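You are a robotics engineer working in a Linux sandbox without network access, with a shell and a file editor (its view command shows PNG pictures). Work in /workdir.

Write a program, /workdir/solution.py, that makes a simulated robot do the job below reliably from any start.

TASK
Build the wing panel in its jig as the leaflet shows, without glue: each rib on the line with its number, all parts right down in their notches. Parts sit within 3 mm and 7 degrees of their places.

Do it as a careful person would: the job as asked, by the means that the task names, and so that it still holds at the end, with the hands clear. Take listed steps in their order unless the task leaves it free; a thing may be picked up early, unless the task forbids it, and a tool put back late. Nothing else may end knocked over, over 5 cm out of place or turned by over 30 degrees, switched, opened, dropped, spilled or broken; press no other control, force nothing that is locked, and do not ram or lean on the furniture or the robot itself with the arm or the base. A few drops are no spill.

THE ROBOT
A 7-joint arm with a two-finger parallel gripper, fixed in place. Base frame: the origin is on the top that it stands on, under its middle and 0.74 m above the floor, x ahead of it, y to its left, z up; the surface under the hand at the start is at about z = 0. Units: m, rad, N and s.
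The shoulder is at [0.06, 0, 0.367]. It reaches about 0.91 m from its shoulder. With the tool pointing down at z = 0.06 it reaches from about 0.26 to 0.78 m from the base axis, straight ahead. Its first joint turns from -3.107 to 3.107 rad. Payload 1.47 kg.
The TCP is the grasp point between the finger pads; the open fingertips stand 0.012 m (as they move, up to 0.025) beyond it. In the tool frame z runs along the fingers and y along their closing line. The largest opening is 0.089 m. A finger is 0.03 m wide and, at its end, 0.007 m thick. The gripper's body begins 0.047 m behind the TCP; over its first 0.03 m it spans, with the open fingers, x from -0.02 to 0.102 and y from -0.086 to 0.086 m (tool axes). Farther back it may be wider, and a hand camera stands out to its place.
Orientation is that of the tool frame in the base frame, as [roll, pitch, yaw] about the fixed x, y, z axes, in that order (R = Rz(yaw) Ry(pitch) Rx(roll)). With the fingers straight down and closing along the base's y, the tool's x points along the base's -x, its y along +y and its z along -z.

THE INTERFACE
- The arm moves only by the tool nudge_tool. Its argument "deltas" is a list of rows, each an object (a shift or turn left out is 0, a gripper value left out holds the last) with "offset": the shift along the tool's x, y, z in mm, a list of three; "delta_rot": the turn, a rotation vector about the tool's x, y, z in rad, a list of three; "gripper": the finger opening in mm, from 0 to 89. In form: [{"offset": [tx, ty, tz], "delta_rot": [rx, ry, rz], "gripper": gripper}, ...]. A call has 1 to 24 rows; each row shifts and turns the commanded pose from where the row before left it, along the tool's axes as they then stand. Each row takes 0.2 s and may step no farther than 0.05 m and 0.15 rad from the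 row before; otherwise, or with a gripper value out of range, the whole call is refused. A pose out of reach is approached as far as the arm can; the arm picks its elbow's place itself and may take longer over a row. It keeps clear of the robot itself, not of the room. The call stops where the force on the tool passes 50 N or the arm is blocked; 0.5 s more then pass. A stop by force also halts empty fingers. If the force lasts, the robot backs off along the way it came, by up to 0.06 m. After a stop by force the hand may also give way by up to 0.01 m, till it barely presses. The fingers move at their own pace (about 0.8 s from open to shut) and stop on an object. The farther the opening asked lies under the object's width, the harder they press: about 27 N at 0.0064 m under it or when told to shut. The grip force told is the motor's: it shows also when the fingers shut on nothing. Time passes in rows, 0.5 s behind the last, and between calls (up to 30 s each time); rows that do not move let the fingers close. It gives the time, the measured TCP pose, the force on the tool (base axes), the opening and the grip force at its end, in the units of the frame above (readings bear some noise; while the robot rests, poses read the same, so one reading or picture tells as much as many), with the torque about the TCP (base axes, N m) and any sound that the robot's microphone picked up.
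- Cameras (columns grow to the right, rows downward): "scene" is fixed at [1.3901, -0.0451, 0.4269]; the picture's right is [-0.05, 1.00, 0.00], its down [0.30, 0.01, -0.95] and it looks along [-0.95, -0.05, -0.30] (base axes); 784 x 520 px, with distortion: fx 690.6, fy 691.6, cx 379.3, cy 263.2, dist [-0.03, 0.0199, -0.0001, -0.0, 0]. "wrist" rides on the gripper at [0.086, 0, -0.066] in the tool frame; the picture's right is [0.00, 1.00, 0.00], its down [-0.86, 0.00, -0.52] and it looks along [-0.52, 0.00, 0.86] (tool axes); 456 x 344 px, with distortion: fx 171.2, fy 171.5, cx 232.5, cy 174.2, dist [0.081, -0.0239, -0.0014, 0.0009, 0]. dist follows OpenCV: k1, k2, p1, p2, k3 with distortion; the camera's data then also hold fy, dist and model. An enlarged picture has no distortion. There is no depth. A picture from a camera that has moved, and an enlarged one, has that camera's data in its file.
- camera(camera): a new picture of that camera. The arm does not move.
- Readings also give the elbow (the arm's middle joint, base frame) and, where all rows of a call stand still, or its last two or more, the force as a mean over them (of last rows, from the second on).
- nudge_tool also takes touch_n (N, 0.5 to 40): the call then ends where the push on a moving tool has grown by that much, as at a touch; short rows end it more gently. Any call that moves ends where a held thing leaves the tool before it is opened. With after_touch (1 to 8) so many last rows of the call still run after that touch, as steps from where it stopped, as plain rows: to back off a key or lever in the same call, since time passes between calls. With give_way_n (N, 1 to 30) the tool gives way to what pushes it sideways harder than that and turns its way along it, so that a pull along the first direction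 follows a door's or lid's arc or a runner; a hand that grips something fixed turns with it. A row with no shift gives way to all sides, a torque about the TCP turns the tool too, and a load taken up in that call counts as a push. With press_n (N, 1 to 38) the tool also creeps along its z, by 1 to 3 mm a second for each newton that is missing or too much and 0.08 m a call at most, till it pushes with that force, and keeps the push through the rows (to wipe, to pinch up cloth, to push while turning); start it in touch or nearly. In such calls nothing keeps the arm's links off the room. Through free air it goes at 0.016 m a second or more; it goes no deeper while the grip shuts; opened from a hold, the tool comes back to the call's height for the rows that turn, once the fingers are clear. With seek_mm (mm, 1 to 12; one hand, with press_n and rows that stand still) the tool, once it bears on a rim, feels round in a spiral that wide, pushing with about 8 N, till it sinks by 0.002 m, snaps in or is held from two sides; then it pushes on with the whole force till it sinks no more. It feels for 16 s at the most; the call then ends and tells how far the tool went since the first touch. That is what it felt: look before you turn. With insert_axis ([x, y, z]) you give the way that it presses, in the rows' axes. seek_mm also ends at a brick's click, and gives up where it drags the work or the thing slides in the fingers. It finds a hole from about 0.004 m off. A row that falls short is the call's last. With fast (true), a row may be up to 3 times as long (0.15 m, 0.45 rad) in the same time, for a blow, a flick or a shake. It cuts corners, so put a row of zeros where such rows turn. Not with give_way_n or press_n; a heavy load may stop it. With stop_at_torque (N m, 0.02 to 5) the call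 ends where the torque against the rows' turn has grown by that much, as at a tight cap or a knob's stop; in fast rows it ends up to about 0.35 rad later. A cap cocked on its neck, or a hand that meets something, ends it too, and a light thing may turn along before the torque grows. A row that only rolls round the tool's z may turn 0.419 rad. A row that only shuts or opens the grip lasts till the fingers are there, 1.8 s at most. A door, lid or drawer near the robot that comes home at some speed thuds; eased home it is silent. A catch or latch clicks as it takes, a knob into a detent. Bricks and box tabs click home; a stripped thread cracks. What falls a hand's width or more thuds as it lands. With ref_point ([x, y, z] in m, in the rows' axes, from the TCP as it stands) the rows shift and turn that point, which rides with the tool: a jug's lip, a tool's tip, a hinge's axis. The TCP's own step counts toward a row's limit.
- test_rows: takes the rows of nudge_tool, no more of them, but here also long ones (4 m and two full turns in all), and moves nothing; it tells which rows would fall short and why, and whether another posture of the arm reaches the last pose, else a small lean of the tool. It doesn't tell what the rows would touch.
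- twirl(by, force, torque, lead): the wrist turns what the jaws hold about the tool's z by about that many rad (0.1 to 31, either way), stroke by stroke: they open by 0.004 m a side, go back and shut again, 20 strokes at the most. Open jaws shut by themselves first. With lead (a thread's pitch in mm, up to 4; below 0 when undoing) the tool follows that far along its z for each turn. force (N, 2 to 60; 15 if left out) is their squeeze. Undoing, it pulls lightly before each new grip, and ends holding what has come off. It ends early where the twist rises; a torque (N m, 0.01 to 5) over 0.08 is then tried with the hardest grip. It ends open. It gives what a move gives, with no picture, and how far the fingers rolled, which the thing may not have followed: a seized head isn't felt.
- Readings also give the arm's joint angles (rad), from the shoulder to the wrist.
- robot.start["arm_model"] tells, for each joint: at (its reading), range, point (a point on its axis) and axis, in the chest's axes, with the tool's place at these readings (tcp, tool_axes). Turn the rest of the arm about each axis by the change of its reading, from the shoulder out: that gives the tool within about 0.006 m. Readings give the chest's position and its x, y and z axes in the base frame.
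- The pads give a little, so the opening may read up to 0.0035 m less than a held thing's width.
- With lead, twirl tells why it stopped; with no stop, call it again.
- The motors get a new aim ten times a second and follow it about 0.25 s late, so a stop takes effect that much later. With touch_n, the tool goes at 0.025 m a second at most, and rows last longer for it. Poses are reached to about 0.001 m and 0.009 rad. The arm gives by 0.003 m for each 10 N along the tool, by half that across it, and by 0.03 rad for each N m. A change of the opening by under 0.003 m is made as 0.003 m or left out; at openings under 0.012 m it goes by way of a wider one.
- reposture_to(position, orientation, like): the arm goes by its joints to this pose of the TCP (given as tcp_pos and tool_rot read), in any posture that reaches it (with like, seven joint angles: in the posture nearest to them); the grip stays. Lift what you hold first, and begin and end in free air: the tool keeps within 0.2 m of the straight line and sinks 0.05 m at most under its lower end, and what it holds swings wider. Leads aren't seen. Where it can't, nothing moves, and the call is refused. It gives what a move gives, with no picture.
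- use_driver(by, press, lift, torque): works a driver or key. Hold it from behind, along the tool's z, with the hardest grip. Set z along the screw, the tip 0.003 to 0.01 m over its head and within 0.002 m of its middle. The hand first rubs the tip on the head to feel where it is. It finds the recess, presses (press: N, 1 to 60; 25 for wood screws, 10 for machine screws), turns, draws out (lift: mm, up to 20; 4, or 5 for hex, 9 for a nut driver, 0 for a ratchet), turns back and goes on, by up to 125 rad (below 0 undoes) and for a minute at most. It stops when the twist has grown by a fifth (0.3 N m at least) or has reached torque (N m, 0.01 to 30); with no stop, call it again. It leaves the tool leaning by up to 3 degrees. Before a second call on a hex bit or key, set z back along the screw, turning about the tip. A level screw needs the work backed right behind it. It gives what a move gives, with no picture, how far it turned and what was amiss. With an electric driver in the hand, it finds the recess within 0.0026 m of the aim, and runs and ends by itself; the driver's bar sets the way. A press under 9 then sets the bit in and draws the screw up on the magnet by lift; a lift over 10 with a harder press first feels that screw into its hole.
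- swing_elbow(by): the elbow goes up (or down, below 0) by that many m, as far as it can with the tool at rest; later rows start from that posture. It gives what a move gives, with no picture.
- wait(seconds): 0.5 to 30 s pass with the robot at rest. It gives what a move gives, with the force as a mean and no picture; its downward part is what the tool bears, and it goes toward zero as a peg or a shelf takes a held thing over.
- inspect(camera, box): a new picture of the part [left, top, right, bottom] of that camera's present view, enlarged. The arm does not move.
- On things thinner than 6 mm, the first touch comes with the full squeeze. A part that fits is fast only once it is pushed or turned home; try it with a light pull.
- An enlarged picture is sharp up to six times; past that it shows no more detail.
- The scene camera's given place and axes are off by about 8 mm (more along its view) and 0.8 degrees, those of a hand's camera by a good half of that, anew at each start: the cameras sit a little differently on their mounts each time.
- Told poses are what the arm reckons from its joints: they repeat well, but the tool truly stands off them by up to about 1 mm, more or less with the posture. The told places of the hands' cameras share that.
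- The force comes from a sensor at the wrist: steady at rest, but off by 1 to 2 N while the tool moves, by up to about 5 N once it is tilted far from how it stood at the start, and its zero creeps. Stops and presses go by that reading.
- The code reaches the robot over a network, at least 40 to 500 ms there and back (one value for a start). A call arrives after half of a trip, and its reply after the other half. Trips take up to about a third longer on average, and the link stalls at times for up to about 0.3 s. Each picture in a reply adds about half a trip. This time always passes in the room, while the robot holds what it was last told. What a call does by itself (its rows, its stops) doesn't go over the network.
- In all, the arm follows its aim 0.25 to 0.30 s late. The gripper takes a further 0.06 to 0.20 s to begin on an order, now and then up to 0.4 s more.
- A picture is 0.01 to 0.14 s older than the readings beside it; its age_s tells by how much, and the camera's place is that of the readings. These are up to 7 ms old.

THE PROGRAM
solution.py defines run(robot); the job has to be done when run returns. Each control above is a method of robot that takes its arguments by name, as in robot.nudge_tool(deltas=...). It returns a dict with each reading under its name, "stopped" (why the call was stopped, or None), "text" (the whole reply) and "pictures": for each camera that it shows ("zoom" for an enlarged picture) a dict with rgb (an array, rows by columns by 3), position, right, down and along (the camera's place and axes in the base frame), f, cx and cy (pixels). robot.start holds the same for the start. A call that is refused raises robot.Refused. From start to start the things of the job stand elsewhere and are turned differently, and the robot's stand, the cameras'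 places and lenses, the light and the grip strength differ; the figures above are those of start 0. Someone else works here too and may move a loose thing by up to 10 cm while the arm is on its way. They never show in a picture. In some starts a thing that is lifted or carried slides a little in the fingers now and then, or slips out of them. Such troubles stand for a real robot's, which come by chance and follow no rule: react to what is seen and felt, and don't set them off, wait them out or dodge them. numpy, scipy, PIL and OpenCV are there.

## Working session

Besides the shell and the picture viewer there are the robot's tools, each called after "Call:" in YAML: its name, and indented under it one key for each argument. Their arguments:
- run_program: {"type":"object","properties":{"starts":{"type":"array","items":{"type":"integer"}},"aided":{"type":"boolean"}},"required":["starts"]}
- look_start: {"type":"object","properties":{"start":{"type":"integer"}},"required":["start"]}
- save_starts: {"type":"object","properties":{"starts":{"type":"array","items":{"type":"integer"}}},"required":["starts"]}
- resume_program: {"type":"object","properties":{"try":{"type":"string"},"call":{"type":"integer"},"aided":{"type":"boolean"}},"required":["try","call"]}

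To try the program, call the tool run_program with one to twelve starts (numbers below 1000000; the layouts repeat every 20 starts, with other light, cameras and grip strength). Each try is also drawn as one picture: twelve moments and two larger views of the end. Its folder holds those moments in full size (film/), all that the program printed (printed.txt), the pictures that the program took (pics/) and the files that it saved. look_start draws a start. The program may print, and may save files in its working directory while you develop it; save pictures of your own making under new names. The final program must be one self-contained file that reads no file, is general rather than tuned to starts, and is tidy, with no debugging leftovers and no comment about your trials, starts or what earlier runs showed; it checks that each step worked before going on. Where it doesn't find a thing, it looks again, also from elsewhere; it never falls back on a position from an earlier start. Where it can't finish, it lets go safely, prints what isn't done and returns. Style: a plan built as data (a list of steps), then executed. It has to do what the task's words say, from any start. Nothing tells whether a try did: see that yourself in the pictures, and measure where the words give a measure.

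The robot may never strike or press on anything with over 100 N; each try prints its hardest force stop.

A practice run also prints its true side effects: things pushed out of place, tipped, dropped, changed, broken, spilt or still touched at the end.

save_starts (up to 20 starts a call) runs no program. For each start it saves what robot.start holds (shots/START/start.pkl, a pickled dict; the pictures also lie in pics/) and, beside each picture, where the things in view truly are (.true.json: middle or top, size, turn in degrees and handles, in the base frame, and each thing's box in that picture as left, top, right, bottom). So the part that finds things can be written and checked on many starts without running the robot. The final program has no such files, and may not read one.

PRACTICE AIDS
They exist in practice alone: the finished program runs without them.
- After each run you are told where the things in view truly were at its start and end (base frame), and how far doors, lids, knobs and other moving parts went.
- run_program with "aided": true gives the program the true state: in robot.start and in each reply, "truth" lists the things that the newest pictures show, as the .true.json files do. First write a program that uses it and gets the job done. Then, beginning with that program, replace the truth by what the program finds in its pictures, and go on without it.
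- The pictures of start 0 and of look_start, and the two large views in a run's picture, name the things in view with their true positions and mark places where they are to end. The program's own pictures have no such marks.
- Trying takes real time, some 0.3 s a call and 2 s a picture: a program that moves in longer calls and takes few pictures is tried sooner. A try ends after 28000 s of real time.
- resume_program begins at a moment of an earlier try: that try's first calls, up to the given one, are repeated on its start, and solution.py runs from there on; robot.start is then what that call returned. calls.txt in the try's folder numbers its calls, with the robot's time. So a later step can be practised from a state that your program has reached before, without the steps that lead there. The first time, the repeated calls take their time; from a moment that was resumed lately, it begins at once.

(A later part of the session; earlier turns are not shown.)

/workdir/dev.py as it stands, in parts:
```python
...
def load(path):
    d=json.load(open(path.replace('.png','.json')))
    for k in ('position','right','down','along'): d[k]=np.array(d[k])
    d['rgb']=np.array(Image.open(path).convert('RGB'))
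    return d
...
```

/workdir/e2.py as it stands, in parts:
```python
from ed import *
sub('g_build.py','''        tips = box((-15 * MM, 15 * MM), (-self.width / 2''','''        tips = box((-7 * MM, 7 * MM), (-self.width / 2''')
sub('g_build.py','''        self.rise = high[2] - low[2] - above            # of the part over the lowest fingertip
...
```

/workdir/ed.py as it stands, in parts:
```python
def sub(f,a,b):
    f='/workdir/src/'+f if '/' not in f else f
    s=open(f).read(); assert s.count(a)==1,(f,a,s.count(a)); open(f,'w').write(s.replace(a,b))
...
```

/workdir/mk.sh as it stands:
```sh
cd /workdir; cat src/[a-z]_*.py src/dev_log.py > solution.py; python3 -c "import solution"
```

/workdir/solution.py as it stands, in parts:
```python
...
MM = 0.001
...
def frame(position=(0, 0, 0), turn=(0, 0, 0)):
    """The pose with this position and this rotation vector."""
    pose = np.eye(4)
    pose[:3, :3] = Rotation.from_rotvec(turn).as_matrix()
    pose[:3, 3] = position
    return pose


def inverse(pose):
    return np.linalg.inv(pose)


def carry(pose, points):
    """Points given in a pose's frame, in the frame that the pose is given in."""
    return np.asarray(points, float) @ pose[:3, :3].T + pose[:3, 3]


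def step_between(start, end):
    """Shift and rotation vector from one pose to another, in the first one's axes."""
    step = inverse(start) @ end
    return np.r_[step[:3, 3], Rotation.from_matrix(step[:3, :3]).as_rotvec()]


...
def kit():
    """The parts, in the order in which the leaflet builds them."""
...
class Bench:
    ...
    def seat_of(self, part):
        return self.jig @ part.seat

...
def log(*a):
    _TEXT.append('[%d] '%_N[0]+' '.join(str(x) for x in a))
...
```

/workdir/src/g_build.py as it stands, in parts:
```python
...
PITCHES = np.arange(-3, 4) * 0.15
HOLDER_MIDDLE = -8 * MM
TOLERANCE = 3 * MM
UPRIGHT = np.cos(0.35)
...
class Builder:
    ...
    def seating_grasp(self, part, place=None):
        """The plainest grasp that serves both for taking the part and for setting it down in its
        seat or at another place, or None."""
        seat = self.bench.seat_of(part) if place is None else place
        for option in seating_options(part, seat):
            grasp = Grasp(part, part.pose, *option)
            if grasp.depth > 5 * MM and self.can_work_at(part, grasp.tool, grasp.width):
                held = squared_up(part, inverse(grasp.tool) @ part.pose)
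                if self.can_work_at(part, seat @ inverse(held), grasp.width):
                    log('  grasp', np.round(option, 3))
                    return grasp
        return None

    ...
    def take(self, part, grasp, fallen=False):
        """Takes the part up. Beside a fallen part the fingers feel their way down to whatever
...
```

```bash
cd /workdir && cat src/e_find.py src/f_bench.py
```

```text
# ---------------------------------------------------------------- finding parts

LOOSE = np.array([0.01, 0.01, 0.01, 0.05, 0.05, 0.1])     # spread of a pose that is barely known
SHOVED = np.array([0.01, 0.01, 0.0003, 0.02, 0.002, 0.1])  # and of a part that has been knocked
STRIP_LEVEL = 0.018
WIDE_REACHES = (6, 4, 2.5, 1.5, 1)


def ends_of(part, pose):
    return carry(pose, [(x, *part.middle[1:]) for x in (part.low[0], part.high[0])])


def unexplained(shot, known):
    """The shot's likeness to wood, less a half; zero where known things are in the picture."""
    covered = np.any([shot.mask(*thing) for thing in (shot.gripper, *known)], axis=0)
    return np.where(covered, 0, likeness(shot.rgb, 'wood') - 0.5)


def strips(shot, known):
    """The two ends of each straight strip of wood that the known things do not explain."""
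    wood = ndimage.binary_opening(unexplained(shot, known) > 0, np.ones((2, 2)))
    level = shot.grid(STRIP_LEVEL, MM)
    wood = sample(wood.astype(np.float32), shot.project(level)[0]) > 0.5
    patches, count = ndimage.label(cv2.dilate(wood.astype(np.uint8), np.ones((11, 11))))
    headings = np.radians(np.arange(0, 180, 0.5))
    sideways = np.array([-np.sin(headings), np.cos(headings), 0 * headings])
    found = []
    for patch in range(1, count + 1):
        points = level[wood & (patches == patch)]
        for _ in range(12):
            if not 200 < len(points) < 40000:
                break
            points_mean = points.mean(0)
            bins = ((points[::3] - points_mean) @ sideways / MM + 1000).astype(int)
            votes = ndimage.gaussian_filter1d(
                np.array([np.bincount(column, minlength=2000) for column in bins.T], float), 4)
            turn, offset = np.unravel_index(votes.argmax(), votes.shape)
            aside = np.abs((points - points_mean) @ sideways[:, turn] - (offset - 999.5) * MM)
            band, points = points[aside < 13 * MM], points[aside > 15 * MM]
            axis = np.cross(sideways[:, turn], (0, 0, 1))
            band = band[np.argsort(band @ axis)]
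            run = max(np.split(band, np.flatnonzero(np.diff(band @ axis) > 22 * MM) + 1), key=len)
            ends = run.mean(0) + np.outer((run[[0, -1]] - run.mean(0)) @ axis, axis)
            if np.linalg.norm(ends[1] - ends[0]) > 0.07:
                found.append(ends)
    return found


def traced_on(shot, ends):
    """The strip drawn out at both ends as far as the shot shows wood, known or not."""
    wood = likeness(shot.rgb, 'wood')
    steps = np.arange(0, 0.26, MM)[:, None]
    farthest = []
    for end, outward in zip(ends, unit(ends - ends[::-1])):
        line = end + steps * outward
        bare = sample(wood, shot.project(line)[0][None])[0] < 0.5
        farthest.append(line[ndimage.binary_opening(bare, np.ones(8)).argmax()])
    return np.array(farthest)


def readings_of(shot, ends):
    """The strip's ends as found, and also as traced on if known things may hide its true ends."""
    whole = traced_on(shot, ends)
    readings = [ends, whole] if np.linalg.norm(whole - ends) > 0.012 else [ends]
    return [reading for reading in readings if wholly_seen(shot, reading)]


def wholly_seen(shot, ends):
    """Whether the shot shows a little more than the strip at both of its ends."""
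    beyond = ends + 6 * MM * unit(ends - ends[::-1])
    pixels = shot.project(beyond)[0]
    return (shot.within(pixels).all()
            and not sample(shot.mask(*shot.gripper).astype(np.float32), pixels[None]).any())


def still_there(shot, part):
    """Whether the shot shows wood where the part was last seen."""
    mask = shot.mask(part.shape, part.pose) & ~shot.mask(*shot.gripper)
    return likeness(shot.rgb, 'wood')[mask].sum() > 0.5 * max(mask.sum(), 100)


def guesses(shot, ends, parts):
    """For each way in which one of the parts could lie along the strip: the part, and poses
    at several heights that all look like the strip in the shot."""
    span = ends[1] - ends[0]
    pixel = shot.project(ends.mean(0)[None])[0]
    for part in parts:
        if abs(part.length - np.linalg.norm(span)) > 0.12 * part.length:
            continue
        aslant = [45, 135, 225, 315] if part.is_rib else [115, 140, 165, 195]
        rolls = np.radians([0, 90, 180, 270] + aslant)
        for turn, roll in [(0, 0)] if part.is_spar else itertools.product((0, np.pi), rolls):
            turned = (frame(turn=(0, 0, np.arctan2(span[1], span[0]) + turn))
                      @ frame(turn=(roll, 0, 0)) @ frame(-part.middle))
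            half_height = carry(turned, part.shape.corners)[:, 2].max()
            yield part, [frame(shot.on_level(pixel, floor + half_height)[0]) @ turned
                         for floor in np.arange(0, 0.043, 0.006)]


class Evidence:
    """The wood in some shots that the known things do not explain."""

    def __init__(self, shots, known):
        self.shots, self.known = shots, known
        self.wood = [(shot, unexplained(shot, known)) for shot in shots]

    def covered(self, part, pose):
        return sum(wood[shot.mask(part.shape, pose)].sum() for shot, wood in self.wood)

    def likeliest(self, part, poses):
        return max(poses, key=functools.partial(self.covered, part))

    def slid(self, part, pose):
        """The pose, shifted along the part to where it covers the most."""
        return self.likeliest(part, [pose @ frame((shift * MM, 0, 0)) for shift in range(-18, 19, 3)])

    def best_fit(self, starts, reaches):
        """Fits each of the starts (part, pose); gives the best part, its pose and its edges."""
        fits = [(part, *fit(self.shots, [part.shape], pose, LOOSE, reaches, self.known))
                for part, pose in starts]
        covers = np.array([self.covered(part, pose) for part, pose, _ in fits])
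        merits = covers / max(covers.max(), 1) + [agreement(edges, inner=1) + 0.02 * pose[2, 2]
                                                  for _, pose, edges in fits]
        log('      ', *(f'| {fits[i][0].name} {covers[i]:.0f} {agreement(fits[i][2]):.2f} {agreement(fits[i][2], 1):.2f} {np.round(fits[i][1][2, :3], 2)} {np.degrees(heading_of(fits[i][1])):.0f}' for i in np.argsort(-merits)[:3]))
        return fits[merits.argmax()]

    def best_match(self, options):
        """The best of the options (part, poses): the part, its pose and how well it agrees."""
        starts = [(part, self.slid(part, self.likeliest(part, poses))) for part, poses in options]
        part, pose, edges = self.best_fit(starts, WIDE_REACHES)
        if agreement(edges) < 0.85:         # it may lean a little more or less
            starts = [(part, rolled(part, pose, roll)) for roll in (0, -0.35, 0.35)]
            part, pose, edges = self.best_fit(starts, WIDE_REACHES)
        return part, pose, min(agreement(edges), agreement(edges, inner=1))


def one_of_each(parts):
    return list({id(part.shape): part for part in reversed(parts)}.values())


def rolled(part, pose, roll):
    return pose @ frame(part.middle, (roll, 0, 0)) @ frame(-part.middle)


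def upright_if_square(part, pose):
    """A spar is the same on each of its four sides: takes the lowest as its underside."""
    sides = range(4 if part.is_spar else 1)
    return max((rolled(part, pose, side * np.pi / 2) for side in sides), key=lambda pose: pose[2, 2])


# ---------------------------------------------------------------- keeping track of things

LOOKING_HEIGHT = 0.16       # of the TCP
TIPPING_PLACE = np.array([0.45, 0.10, 0.28])    # where the hand has room to turn past level
LEAFLET_LINE = 0.14         # beyond this y of the jig's frame the hand keeps high


def room_round(part, pose, margin=0.015):
    return carry(pose, box(*zip(part.low - margin, part.high + margin)))


def apart(part, pose, other):
    """How far the part's corners are, at the most, from where they are in another pose."""
    corners = part.shape.corners
    return np.linalg.norm(carry(pose, corners) - carry(other, corners), axis=1).max()


def bare_bench(shot, jig, part):
    """A grid of points on the bench's level, and how far the bare bench reaches round each.

    Bare bench has the colour that surrounds the jig, and is all of a piece with it.
    """
    level = shot.grid(0, 2 * MM)
    pixels = shot.project(level)[0]
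    seen = shot.within(pixels, 2)
    rgb = cv2.GaussianBlur(shot.rgb, (0, 0), 1.2)
    hue = sample(rgb / (rgb.sum(-1, keepdims=True) + 1), pixels)
    x, y = np.moveaxis(carry(inverse(jig), level)[..., :2], -1, 0)
    outside = np.maximum(np.abs(x) - RIM.corners[:, 0].max(), RIM.corners[:, 1].min() - y)
    surround = seen & (outside > 4 * MM) & (outside < 24 * MM) & (y < 0.1)
    if surround.sum() < 200:
        return level, np.zeros(seen.shape)
    bare = np.linalg.norm(hue - np.median(hue[surround], axis=0), axis=2) < 0.02
    itself = ndimage.binary_dilation(shot.mask(part.shape, part.pose), iterations=4)
    bare |= sample(itself.astype(np.float32), pixels) > 0.5
    pieces = ndimage.label(ndimage.median_filter(bare, 3) & seen)[0]
    bare = (pieces > 0) & np.isin(pieces, pieces[surround])
    return level, ndimage.distance_transform_edt(np.pad(bare, 1))[1:-1, 1:-1] * 2 * MM


def bare_spots(shot, jig, part):
    """Poses in easy reach where the bench has room for the part and for the fingers."""
    level, room = bare_bench(shot, jig, part)
    line = np.outer(np.linspace(-0.5, 0.5, 15) * part.length, (1, 0, 0))
    out = np.linalg.norm((level - SHOULDER)[..., :2], axis=2)
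    usable = (room > 0.04) & (out > 0.27) & (out < 0.68) & (level[..., 0] > 0.24)
    spots = []
    for middle in level[::5, ::5][usable[::5, ::5]]:
        for turn in (0.5, 0.35, 0.65, 0.2, 0.8):
            spot = frame(middle, (0, 0, bearing_of(middle) + turn * np.pi))
            cells = (carry(spot, line) - level[0, 0])[:, 1::-1].T / (2 * MM)
            if ndimage.map_coordinates(room, cells, order=0).min() > 0.03:
                spots.append(spot)
    return spots


class Bench:
    """Finds the jig and the parts, and remembers where they are."""

    def __init__(self, arm, parts):
        self.arm, self.parts = arm, parts
        self.jig = None
        self.scene_usable = False

    def known(self, but=None):
        """The shapes and poses of the wooden things whose places are known."""
        return [(RIM, self.jig)] + [(part.shape, part.pose) for part in self.parts
                                    if part.pose is not None and part is not but]

    def seat_of(self, part):
        return self.jig @ part.seat

    def height_of(self, point):
        """How high a point is over the plan or, beside the board, over the bench."""
        place = carry(inverse(self.jig), point)[:2]
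        over_plan = np.all((place > RIM.corners.min(0)[:2]) & (place < RIM.corners.max(0)[:2]))
        return point[2] - over_plan * self.jig[2, 3]

    def find_jig(self):
        arm = self.arm
        arm.go(arm.lifted_to(0.40))
        arm.raise_elbow((0.45, -0.08, 0.40), 0)
        for x, y in ((0.45, -0.15), (0.45, 0.15), (0.35, -0.35), (0.55, -0.3), (0.35, 0.35)):
            arm.go(drawn_into_reach(pointing_down((x, y, 0.38), 0)), opening=0)
            shot = arm.shoot(arm.wrist, box((x - 0.3, x + 0.23), (y - 0.3, y + 0.3), (0,)))
            balance_white(shot)
            self.jig = spot_jig(shot)
            if self.jig is not None:
                balance_white(shot, self.jig)
                return
        raise Trouble('the jig is nowhere to be seen')

    def measure_jig(self):
        """Views the jig from several sides, for its pose and for the cameras' mounts."""
        arm, shots = self.arm, []
        board = carry(self.jig, np.array(box((-210, 210), (-85, 155), (0,))) * MM)
        for turn, far, lean in ((0, 0.32, 0), (-1, 0.32, 0), (-1, 0.13, 0), (-0.5, 0.13, 0),
                                (-0.5, 0.22, 0.4), (-0.5, 0.22, -0.4), (-0.5, 0.30, 0)):
            toward = pointing_down(carry(self.jig, (0, 0.02, 0)), heading_of(self.jig) + turn * np.pi)
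            arm.go(drawn_into_reach(toward @ frame(turn=(lean, 0, 0)) @ frame((0, 0, -far))))
            shots.append(arm.shoot(arm.wrist, board))
        jig, agreed = calibrate(shots, self.jig, [0.03, 0.03, MM, 0.001, 0.001, 0.05])
        if agreed < 0.6:
            raise Trouble('the views of the jig do not agree')
        self.jig = jig
        shot = arm.shoot(arm.scene, board)
        balance_white(shot, jig)
        self.scene_usable = calibrate([shot], jig, [1e-6] * 6)[1] > 0.6
        log('jig', np.round(step_between(np.eye(4), self.jig), 4), round(agreed, 2), self.scene_usable)

    def from_afar(self, points):
        """The scene camera's picture of the points, if it can be relied on."""
        return [self.arm.shoot(self.arm.scene, points)] if self.scene_usable else []

    def straighten_arm(self):
        """Goes back to the plain posture if the elbow has wandered or the wrist has flipped."""
        arm = self.arm
        if abs(arm.joints[2]) > 0.45 or abs(arm.joints[4]) > 1.3:
            place = (*carry(self.jig, (0, -0.2, 0))[:2], 0.2)
            with contextlib.suppress(Trouble):
                arm.travel(frame(place - arm.aim[:3, 3]) @ arm.aim, 0.2)
            arm.raise_elbow(place, heading_of(self.jig) - np.pi / 2)

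    def look_down(self, points, height=LOOKING_HEIGHT, aside=(0, 0, 0)):
        """Brings the hand camera over the points, with the hand turned away from the leaflet."""
        self.straighten_arm()
        arm, forward = self.arm, -self.jig[:3, 1]
        depth = np.ptp(points @ forward)
        height = max(height, depth / 0.95 - 0.04)
        eye = (points.min(0) + points.max(0)) / 2 + aside
        eye = eye + forward * max(depth / 2 - 0.2 * (height + 0.04), 0)
        tcp = eye - forward * arm.wrist_on_tool[0, 3]
        pose = pointing_down((*tcp[:2], height), np.arctan2(forward[1], forward[0]))
        arm.travel(drawn_into_reach(pose), LOOKING_HEIGHT)

    def close_ups(self, ends, half_width=0.03):
        """Pictures of a strip from one side and from straight above; a long one in two halves."""
        along = unit((ends[1] - ends[0]) * (1, 1, 0))
        across = np.cross(along, (0, 0, 1))
        if abs(across @ self.jig[:3, 1]) > 0.7:
            across *= -np.sign(across @ self.jig[:3, 1])
        else:
            across *= np.sign(across @ (self.jig[:3, 3] - ends[0]))
        pieces = np.linspace(*ends, 3 if np.linalg.norm(ends[1] - ends[0]) > 0.2 else 2)
        around = [np.array([end + 0.018 * a * along + half_width * b * across
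                            for end in piece for a in (-1, 1) for b in (-1, 1)])
                  for piece in zip(pieces, pieces[1:])]
        shots = []
        for aside in (0.1, 0):
            self.look_down(np.vstack(around), aside=aside * across)
            shots += [self.arm.shoot(self.arm.wrist, points) for points in around]
        return shots

    def is_vacant(self, part, pose):
        """Whether no other part is known to lie there."""
        points = np.linspace(*ends_of(part, pose), 9)
        return all(shape.holds(carry(inverse(place), points), MM).mean() < 0.5
                   for shape, place in self.known(but=part))

    def follow_neighbours(self, ends, shots):
        """Corrects the poses of loose parts beside a strip, which may have knocked them."""
        line = np.linspace(*ends, 9)
        for part in self.parts:
            if part.done or part.pose is None:
                continue
            if part.shape.holds(carry(inverse(part.pose), line), 0.02).any():
                (_, before), (pose, after) = (
                    fit(shots, [part.shape], part.pose, SHOVED, reaches, self.known(but=part))
                    for reaches in ((), (8, 5, 3, 1.5, 1)))
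                log('  neighbour', part.name, round(agreement(before, inner=1), 2), round(agreement(after, inner=1), 2), np.round(step_between(part.pose, pose) / MM, 1))
                if agreement(after, inner=1) > agreement(before, inner=1) + 0.1:
                    part.pose = pose

    def search_round(self, x, y, height):
        """Finds the parts that lie near a place in the jig's frame and are not known there."""
        area = carry(self.jig, box((x - 0.24, x + 0.24), (y - 0.17, y + 0.17), (0,)))
        self.look_down(area, height)
        overview, shots = self.arm.shoot(self.arm.wrist, area), []
        for strip in strips(overview, self.known()):
            middle = carry(inverse(self.jig), strip.mean(0))
            if abs(middle[0] - x) > 0.18 or middle[1] > LEAFLET_LINE:
                continue
            loose = [part for part in self.parts if part.pose is None
                     or not (part.done or part.is_spar or still_there(overview, part))]
            options = []
            for reading in readings_of(overview, strip):
                if more := list(guesses(overview, reading, one_of_each(loose))):
                    options, ends = options + more, reading
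            if options:
                if not shots or not all(wholly_seen(shot, ends) for shot in shots):
                    shots = self.close_ups(ends)
                self.follow_neighbours(ends, shots)
                part, pose, agreed = Evidence(shots, self.known()).best_match(options)
                log('  identify', np.round(ends.mean(0), 3), part.name, round(agreed, 2))
                if agreed > 0.65 and self.is_vacant(part, pose):
                    part.pose = upright_if_square(part, pose)

    def search(self, part):
        """Looks over the bench until the part is found, and notes the others on the way."""
        if part.left_at is not None:
            self.search_round(*carry(inverse(self.jig), part.left_at)[:2], 0.26)
            if part.pose is None:           # in its seat, it may not stand out from the others
                self.look_for(part, self.seat_of(part))
        for shift, height in ((0, 0.30), (-0.12, 0.28), (0.1, 0.24)):
            if part.pose is not None:
                return
            for x, y in ((0, -0.09), (-0.28, -0.01), (0.28, -0.03)):
                if any(other.pose is None for other in self.parts):
                    self.search_round(x, y + shift, height)
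        if part.pose is None:
            for other in self.parts:        # one of them may have been mistaken for it
                other.pose = other.pose if other.done else None
            raise Trouble(f'the {part.name} is nowhere to be seen')

    def clear_spot(self, part):
        """A pose on the bare bench, in easy reach, with room for the part and the fingers."""
        spots = []
        for x, y in ((0.28, -0.14), (0, -0.2), (-0.25, -0.15)):
            area = carry(self.jig, box((x - 0.24, x + 0.24), (y - 0.17, y + 0.17), (0,)))
            self.look_down(area, 0.30)
            spots += bare_spots(self.arm.shoot(self.arm.wrist, area), self.jig, part)
            if spots:
                return min(spots, key=lambda spot: np.linalg.norm(spot[:2, 3] - TIPPING_PLACE[:2]))
        raise Trouble('there is no bare spot on the bench')

    def refit(self, part, pose, shots):
        """Takes the part to be near the pose, if the shots show it there."""
        evidence, starts = Evidence(shots, self.known(but=part)), [pose]
        if not part.is_rib:
            starts.append(evidence.slid(part, pose))
        if part.is_spar:            # it may have come to stand on one corner over a notch, or off it
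            starts.append(raised(rolled(part, pose, np.pi / 4), 5 * MM * np.sign(pose[2, 2] - 0.9)))
        _, seen, edges = evidence.best_fit([(part, start) for start in starts], (5, 3, 1.5, 1, 1))
        agreed = agreement([found for found in edges if found.shot.camera is self.arm.wrist])
        log('  refit', part.name, np.round([agreement([e]) for e in edges], 2), np.round(step_between(pose, seen) / MM, 1))
        part.pose = upright_if_square(part, seen) if agreed > 0.7 and self.is_vacant(part, seen) else None

    def look_for(self, part, pose):
        shots = self.close_ups(ends_of(part, pose))
        if apart(part, pose, self.seat_of(part)) < 0.02:
            shots += self.from_afar(room_round(part, pose))
        self.refit(part, pose, shots)

    def locate(self, part):
        """Takes a fresh look at the part, wherever it has got to."""
        if part.pose is not None:
            self.look_for(part, part.pose)
        if part.pose is None:
            self.search(part)
```

```bash
cd /workdir && for s in 48 50 143; do echo "== $s"; grep -n -B12 -A14 JAM runs/058_start$s/log.txt | cut -c1-170 | grep -v '  | '; done; cat jams.py
```

```text
== 48
152-[281]   roll 0 [342.  45.   7.]
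153-[281]   grasp [ 0.004 -0.025  0.    -0.45   0.   ]
154-[283]   hover 1.0 [ 0.6  0.4  0.  -0.  -0.1 -1.7]
155-[286]   shut 0.0041 [ 0.2  0.8  0.3 -0.9 -2.1 -1.7] [-0.1 -0.5  0.2]
156-[288]   load 0.1
157-[291]   in hand 0.86 0 0 [ 0.3  0.  -0.2  0.  -3.4  0. ]
158-[293]     ~ nudge_tool stopped in row 15: the force on the tool changed by as much as was asked; the commanded pose now lies on the row's line, as far along as the to
159-[293]   ease [0.6 0.4 7.9] [-1.2  0.3  1.7]
160-[294]   ease [0.5 0.3 7.7] [-0.8  0.1  4.5]
161-[295]   ease [0.5 0.1 7.5] [-2.5  0.7  9.5]
162-[296]   ease [ 0.5 -0.1  7.1] [-4.6  1.6 15.1]
163-[299]   in hand 0.86 0 0 [ 0.3  0.  -0.3  0.  -8.1  0. ]
164:[299]   JAM
165-[303]   in hand 0.87 0 0 [ 0.3  0.   0.3 -0.   1.1  0. ]
166-[305]   ease [-0.9 -0.7  0.7] [-0.1  0.7  0.1]
167-[306]   ease [-0.9 -0.9 -0.1] [-1.4  0.8  3.2]
169-[314]   refit rib 5 [0.96 0.98 1.  ] [-1.2 -0.2 -0.3  4.7 -2.2  3.1]
170-[314]   misfit 1.5
171-[329]   over leading edge 0.85 0.8 0.6
172-[329]   over lower spar 0.88 0.91 0.7
173-[329]   over trailing edge 0.85 0.87 0.7
174-[329]   over rib 1 0.95 0.92 0.2
175-[329]   over rib 2 0.95 0.94 0.2
176-[329]   over rib 3 0.99 0.95 0.2
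177-[329]   over rib 4 0.78 0.74 1.5
178-[329]   over rib 5 0.83 0.73 1.5
== 50
217-[369]   hover 1.0 [ 0.7 -0.1  0.1 -0.1  0.1  0.1]
218-[372]   shut 0.004 [ 0.2  0.7  1.1 -1.9 -2.6 -0.7] [ 0.   0.1 -0.6]
219-[374]   load 0.2
220-[377]   in hand 0.79 0 0 [ 0.3 -0.   0.  -0.  -6.5  0. ]
221-[379]     ~ nudge_tool stopped in row 13: the force on the tool changed by as much as was asked; the commanded pose now lies on the row's line, as far along as the to
222-[379]   ease [ 0.3  0.3 10.7] [-0.6  0.5  0.4]
223-[380]   ease [ 0.5  0.7 10.2] [-1.3  1.1  3.6]
224-[381]   ease [0.5 1.  9. ] [-1.9  1.3  5.9]
225-[382]   ease [0.6 1.1 7.2] [-1.1  0.8  6.2]
226-[383]   ease [0.4 1.2 6.7] [-3.8  0.9 11.8]
227-[384]   ease [0.1 1.1 5.4] [-3.2  0.6 13.4]
228-[387]   in hand 0.72 0 0 [  0.1   0.    1.4  -0.  -20.9   0. ]
229:[387]   JAM
230-[391]   in hand 0.8 0 0 [ 0.6  0.   0.1 -0.  -1.8  0. ]
231-[393]     ~ nudge_tool stopped in row 13: the force on the tool changed by as much as was asked; the commanded pose now lies on the row's line, as far along as the to
232-[393]   ease [ 0.4  0.3 10. ] [-0.4  0.1 -0.1]
233-[394]   ease [0.5 0.8 8.7] [-0.7  1.1  1.4]
234-[395]   ease [0.7 0.8 8.3] [-1.1  3.2  5.7]
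235-[396]   ease [-0.7  0.6  4.2] [ 0.1 -0.1  0. ]
236-[397]   ease [-0.4  0.7  2.9] [0.1 0.1 0. ]
237-[398]   ease [-0.6  0.9  0.5] [ 0.1  0.  -0.1]
238-[399]   ease [-0.5  0.8 -1.3] [-0.2  0.   0.6]
239-[400]   ease [-0.4  0.8 -1.6] [-2.   0.4  6.1]
241-[408]   refit rib 7 [0.99 1.   0.65] [ 0.1  0.1 -0.4 11.4  2.7  9.4]
242-[408]   misfit 0.8
243-[421]   over leading edge 0.93 0.91 0.8
== 143
172-[316]   roll 0 [226. -87.   7.]
173-[316]   grasp [ 0.004 -0.025  0.    -0.15   0.   ]
174-[318]   hover 1.0 [ 0.2  0.3  0.   0.   0.1 -0.7]
175-[321]   shut 0.004 [-0.4  0.2  1.1 -5.5 -2.4 -3.4] [ 0.1 -0.2  0.2]
176-[323]   load 0.2
177-[326]   in hand 0.79 0 0 [ 0.3  0.  -0.3 -0.  -2.2  0. ]
178-[328]     ~ nudge_tool stopped in row 14: the force on the tool changed by as much as was asked; the commanded pose now lies on the row's line, as far along as the to
179-[328]   ease [0.6 0.1 7.9] [-0.4 -0.5  1.4]
180-[329]   ease [ 0.8 -0.   7.6] [-1.5 -0.3  5.5]
181-[330]   ease [ 0.9 -0.1  7.4] [-1.7 -0.5 10.7]
182-[331]   ease [ 1.  -0.3  6. ] [-2.7 -0.8 13.6]
183-[334]   in hand 0.71 0 0 [  0.4   0.    1.3  -0.  -41.4   0. ]
184:[334]   JAM
185-[338]   in hand 0.76 0 0 [-0.1 -0.  -0.1 -0.  -0.1  0. ]
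186-[340]     ~ nudge_tool stopped in row 14: the force on the tool changed by as much as was asked; the commanded pose now lies on the row's line, as far along as the to
187-[340]   ease [-0.  -0.3  5.5] [ 0.5 -0.2 -0.3]
188-[341]   ease [-0.  -0.1  4.1] [ 0.3 -1.4  0.4]
189-[342]   ease [-0.1 -0.   2. ] [ 0.2 -0.9  0.4]
190-[343]   ease [ 0.2 -0.3 -0.2] [ 0.1 -0.6  0.4]
191-[344]   ease [ 0.3 -0.4 -0.5] [-0.8 -0.3  5.1]
193-[352]   refit rib 7 [0.97 1.   0.78] [ 0.6  0.5  0.   6.3 -0.7  3.5]
194-[352]   misfit 0.9
195-[367]   over leading edge 0.95 0.92 0.4
196-[367]   over lower spar 0.91 0.93 0.5
197-[367]   over trailing edge 0.92 0.92 0.3
198-[367]   over rib 1 1.0 0.93 0.6
import glob,re
for d in sorted(glob.glob('runs/0[2-9]*_start*')):
    try: ls=open(d+'/log.txt').read().split('\n')
    except: continue
    cur=''
    for i,l in enumerate(ls):
        t=l.partition(' ')[2].strip()
        if t in ('leading edge','lower spar','trailing edge','top spar') or re.fullmatch(r'rib \d',t): cur=t
        if t=='JAM':
            b=[x for x in ls[:i] if 'in hand' in x][-1];a=[x for x in ls[i:] if 'in hand' in x][:1]
            sq=lambda s:re.sub(r'\s+',' ',s.split('in hand')[-1])
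            print(d[5:],l.split()[0],cur,'|',sq(b),'| gap',re.sub(r'\s+',' ',ls[i-1].split('ease')[-1]),'|',sq(a[0]) if a else '')
```

```bash
cd /workdir && cat > errs.py <<'E'
import glob,re,numpy as np,pickle,sys
from solution import *
R=[]
for d in sorted(glob.glob('runs/0[4-9]*_start*')):
    try: ls=open(d+'/log.txt').read().split('\n');L=pickle.load(open(d+'/log.pkl','rb'))
    except: continue
    if L['jig'] is None: continue
    J=L['jig'][:3,:3];cur=''
    for i,l in enumerate(ls):
        t=l.partition(' ')[2].strip()
        if t in ('leading edge','lower spar','trailing edge','top spar') or re.fullmatch(r'rib \d',t): cur=t
        if t.startswith('in hand') and cur.startswith('rib'):
            nxt=[x for x in ls[i+1:i+3] if 'ease' in x]
            if not nxt or 'JAM' in ls[i+1]: continue
            num=lambda s:[np.array(g.split(),float) for g in re.findall(r'\[([^\]]*)\]',s.partition(' ')[2])]
            e=num(nxt[0])[0];h=num(l)[0]
            ref=[x for x in ls[i+1:i+25] if 'refit' in x][:1]
            r=num(ref[0])[-1] if ref else np.full(6,np.nan)
            R.append((*(e@J),h[0],r[0],int(cur[-1])))
R=np.array(R);print(len(R))
ok=R[:,2]<3.5
print('u,v err mean',R[ok,:2].mean(0),'sd',R[ok,:2].std(0))
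print('inhand x',R[ok,3].mean(),R[ok,3].std(),'seated x',np.nanmean(R[ok,4]),np.nanstd(R[ok,4]))
m=ok&np.isfinite(R[:,4])&(abs(R[:,4])<3);print('corr',np.polyfit(-R[m,1],R[m,4],1),np.corrcoef(-R[m,1],R[m,4])[0,1])
print(np.round(R[~ok],1))
E
sh mk.sh; timeout 200 python3 errs.py
```

```text
223
u,v err mean [-0.11901687  0.07400362] sd [0.35861278 0.42530443]
inhand x 0.06331360946745562 0.3823977945108144 seated x 0.21597633136094674 0.5664530141073263
corr [0.79896247 0.27510245] 0.5998772477416079
[[-0.1  0.1  4.2  0.1 -1.   1. ]
 [-0.3  0.4  8.6  0.6  0.9  2. ]
 [-0.9  0.1 11.3  0.1  0.5  3. ]
 [-0.2  0.6 11.3  0.2  0.5  4. ]
 [-0.6 -0.1 11.2  0.5  0.7  5. ]
 [-0.4  0.3 11.1  0.3  0.6  6. ]
 [-0.4 -0.9  6.1  0.6  0.7  1. ]
 [-0.7  0.6 11.7 -0.1  0.2  3. ]
 [-0.6  0.1 11.8 -0.2  0.2  4. ]
 [-0.6 -0.5 11.5 -0.4  0.9  5. ]
 [-0.2 -0.2 11.4  0.3  1.   6. ]
 [-0.8  0.6 11.8  1.   0.5  2. ]
 [-0.4 -1.3  4.5 -0.4  1.1  4. ]
 [-0.5 -0.4 11.4  0.5  0.6  5. ]
 [ 0.1 -0.6  6.2  0.4  0.7  5. ]
 [-0.1 -0.1  5.3  0.5  0.6  5. ]
 [-0.3  0.4  8.2  0.8  0.4  5. ]
 [-0.8 -0.8  7.8  0.1  0.8  1. ]
 [ 0.   0.4  5.4  1.3  0.3  5. ]
 [-1.1  0.3 11.5  0.4  0.   1. ]
 [-0.5 -0.8  6.8  0.   0.8  6. ]
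 [-0.  -0.4 11.6  0.3  0.2  1. ]
 [ 0.4 -0.1  8.   0.9  0.6  2. ]
 [ 0.6 -0.8  3.9 -0.3  0.2  3. ]
 [-0.5 -0.4 28.8 -0.   nan  4. ]
 [-0.7 -1.   7.1  0.1  0.   4. ]
 [-0.4 -1.6  3.9 -1.1  0.   4. ]
 [ 0.3 -0.4  6.1  0.1 -0.8  5. ]
 [-0.5 -0.8  5.1 -0.7 -0.4  6. ]
 [-0.2 -1.   6.6  0.3  0.6  7. ]
 [ 0.4 -0.3  4.5 -0.  -0.2  8. ]
 [-0.6  0.4 11.5  0.   0.2  1. ]
 [-0.6 -0.6  9.1  0.1  0.6  5. ]
 [-0.  -0.1 11.7 -0.1  0.4  1. ]
 [-0.7 -0.3  6.8  0.2  0.9  3. ]
 [ 0.1 -0.8  5.7  0.1  0.7  7. ]
 [-0.4 -0.5  7.9  0.3  0.6  7. ]
 [-0.2  0.2  5.5 -0.1  0.6  7. ]
 [ 0.1 -0.3  8.5  0.   0.1  5. ]
 [-0.  -0.4  8.9 -0.  -0.3  7. ]
 [-0.9  0.5 12.1  0.1  0.2  1. ]
 [-0.5  0.2  5.5  0.4  0.6  2. ]
 [-0.1 -0.7  7.9  0.3 -1.2  5. ]
 [-0.  -0.4 11.7 -0.2  0.6  1. ]
 [-0.8  0.6 12.2  0.4  0.6  2. ]
 [-0.3 -0.3 11.4 -0.4  0.5  3. ]
 [ 0.2 -0.5 11.8 -0.8  0.6  4. ]
 [ 0.6 -0.4  6.8  0.3 -0.1  5. ]
 [-0.3 -1.6  4.8 -0.1 -0.4  6. ]
 [-0.  -0.4 10.7  0.3  0.1  7. ]
 [-0.1 -0.5 10.   0.6  0.1  7. ]
 [-0.4 -1.2  7.4  0.4  0.7  1. ]
 [-0.1  0.6  4.4  0.1 -0.1  2. ]
 [-0.4 -0.3 11.7  0.1  0.8  3. ]]
```

```bash
cd /workdir && cat > errs2.py <<'E'
import glob,re,numpy as np,pickle,sys
from solution import *
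R=[];K=kit()
for d in sorted(glob.glob('runs/0[4-9]*_start*')):
    try: ls=open(d+'/log.txt').read().split('\n');L=pickle.load(open(d+'/log.pkl','rb'))
    except: continue
    if L['jig'] is None or any(p is None for p in L['parts'].values()): continue
    J=L['jig'][:3,:3];cur=''
    off={p.name:step_between(L['jig']@p.seat,L['parts'][p.name])/MM for p in K}
    if max(abs(o[:3]).max() for o in off.values())>3: continue
    a=b=0;eu=[];ev=[]
    for i,l in enumerate(ls):
        t=l.partition(' ')[2].strip()
        if t in ('leading edge','lower spar','trailing edge','top spar') or re.fullmatch(r'rib \d',t): cur=t
        if t.startswith('in hand') and cur.startswith('rib'):
            nxt=[x for x in ls[i+1:i+3] if 'ease' in x]
            if not nxt or 'JAM' in ls[i+1]: continue
            num=lambda s:[np.array(g.split(),float) for g in re.findall(r'\[([^\]]*)\]',s.partition(' ')[2])]
            e=num(nxt[0])[0]@J;eu.append(e[0]);ev.append(e[1])
            a+=10<e[2]<13;b+=3.5<e[2]<=10
    ribs=np.array([off[f'rib {i}'] for i in range(1,9)]).mean(0)
    sp=carry(inverse(L['jig']),L['parts']['lower spar'][:3,3])/MM
    R.append((a,b,*off['leading edge'][:2],*off['trailing edge'][:2],sp[1],ribs[0],ribs[1],ribs[5],np.mean(eu),np.mean(ev)))
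    print(d[5:].ljust(13),a,b,' '.join('%5.1f'%x for x in R[-1][2:]))
R=np.array(R);print('a b LEx LEy TEx TEy spv ribx riby ribyaw eu ev');print(np.round(R.mean(0),2));print(np.round(np.corrcoef(R.T)[:2],2))
E
timeout 200 python3 errs2.py
```

```text
044_start36   4 2  -0.2  -0.5   0.4   0.2  -0.3   0.3  -0.9   0.1  -0.2   0.4
044_start37   0 0  -0.3   0.2  -0.1   0.3   0.1   0.3   0.7   4.4  -0.3   0.1
044_start38   4 1  -0.7  -0.4  -0.0   0.5   0.0   0.6  -1.5  -0.6  -0.3  -0.1
044_start40   2 1   0.0  -0.2   0.4   0.3   0.1   0.3  -0.6   2.5  -0.2   0.1
044_start41   0 1  -0.5  -0.4  -0.5   0.1   0.0   0.5   0.0   4.8  -0.2  -0.1
044_start42   0 0  -0.2  -0.4  -0.6  -0.1  -0.2   0.4   0.2  -1.8  -0.3   0.0
044_start43   0 0  -0.5   0.6  -0.2  -0.1  -0.1   0.2  -0.9  -2.2   0.0  -0.1
044_start44   0 0  -0.3   0.8   0.1   0.6   0.8   0.3  -0.5   0.7  -0.3   0.2
044_start54   0 1  -0.3  -0.2   0.5   0.1  -0.2  -0.1   0.1  -0.3   0.0   0.4
050_start45   0 0  -0.3  -0.4   0.1  -0.1  -0.3   0.2  -0.4  -2.6  -0.4   0.3
050_start46   0 0  -0.2  -0.4  -0.4  -0.4  -0.4   0.4  -0.7   1.6  -0.2  -0.0
050_start47   1 0   0.4  -0.2   0.1   0.1  -0.1   0.2  -0.7   1.3  -0.2   0.1
050_start49   0 1  -0.2   0.2  -0.4   0.9   0.4   0.2   0.7   2.2  -0.3  -0.1
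050_start51   1 0  -0.6   0.1  -0.3  -0.0  -0.0   0.3  -1.0  -0.9  -0.2  -0.0
050_start52   0 0  -0.8   0.4  -0.8   0.5   0.5   0.4  -0.7  -1.4  -0.1  -0.2
050_start53   0 1   0.3   0.7  -0.9   0.7   0.7   0.5  -0.2  -1.0  -0.2  -0.4
058_start143  0 2   0.2  -0.2  -0.3  -0.0   0.4   0.1   0.2  -1.0  -0.3   0.1
058_start161  0 0  -0.2  -0.5  -0.4  -0.2  -0.1   0.6  -0.1  -1.7  -0.3   0.1
058_start167  0 0  -0.7   0.3   0.4   0.4   0.5   0.1  -0.0   3.5   0.3   0.1
058_start179  0 0   0.2  -0.6  -0.9  -0.1  -0.2  -0.3  -0.7  -5.6  -0.1  -0.0
058_start193  0 2  -0.3   0.2  -0.3   0.3  -0.0   0.0  -0.8   0.9   0.1  -0.2
058_start48   1 2  -0.1  -0.1   0.1   0.4   0.1   0.3  -0.5   2.6  -0.2   0.0
058_start50   5 3   0.3  -0.2   0.2   0.3  -0.4   0.2  -0.2   3.2  -0.0  -0.3
058_start55   1 2  -0.7   0.6   0.2   0.7  -0.1  -0.0  -0.9   0.6  -0.1   0.0
a b LEx LEy TEx TEy spv ribx riby ribyaw eu ev
[ 0.79  0.79 -0.23 -0.02 -0.15  0.23  0.05  0.26 -0.39  0.38 -0.17  0.02]
[[ 1.    0.57  0.12 -0.3   0.44  0.17 -0.35  0.17 -0.4   0.18 -0.01 -0.04]
 [ 0.57  1.    0.24 -0.05  0.33  0.37 -0.14 -0.13 -0.04  0.31  0.16 -0.21]]
```

```bash
cd /workdir && cat ed.py && python3 - <<'E'
from ed import *
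sub('g_build.py',"""HOLDER_MIDDLE = -8 * MM
""","""RIB_AIM = frame((-0.3 * MM, 0.3 * MM, 0))      # the middle of the play that its notches leave
HOLDER_MIDDLE = -8 * MM
""")
sub('g_build.py',"""        seat = self.bench.seat_of(part)
        self.take(part, grasp)
""","""        seat = self.bench.seat_of(part) @ (RIB_AIM if part.is_rib else np.eye(4))
        self.take(part, grasp)
""")
E
sh mk.sh; grep -n RIB_AIM solution.py
```

```text
def sub(f,a,b):
    f='/workdir/src/'+f if '/' not in f else f
    s=open(f).read(); assert s.count(a)==1,(f,a,s.count(a)); open(f,'w').write(s.replace(a,b))
def between(f,a,b,new):
    f='/workdir/src/'+f
    s=open(f).read(); i=s.index(a); j=s.index(b,i+1); open(f,'w').write(s[:i]+new+s[j:])
1136:RIB_AIM = frame((-0.3 * MM, 0.3 * MM, 0))      # the middle of the play that its notches leave
1482:        seat = self.bench.seat_of(part) @ (RIB_AIM if part.is_rib else np.eye(4))
```

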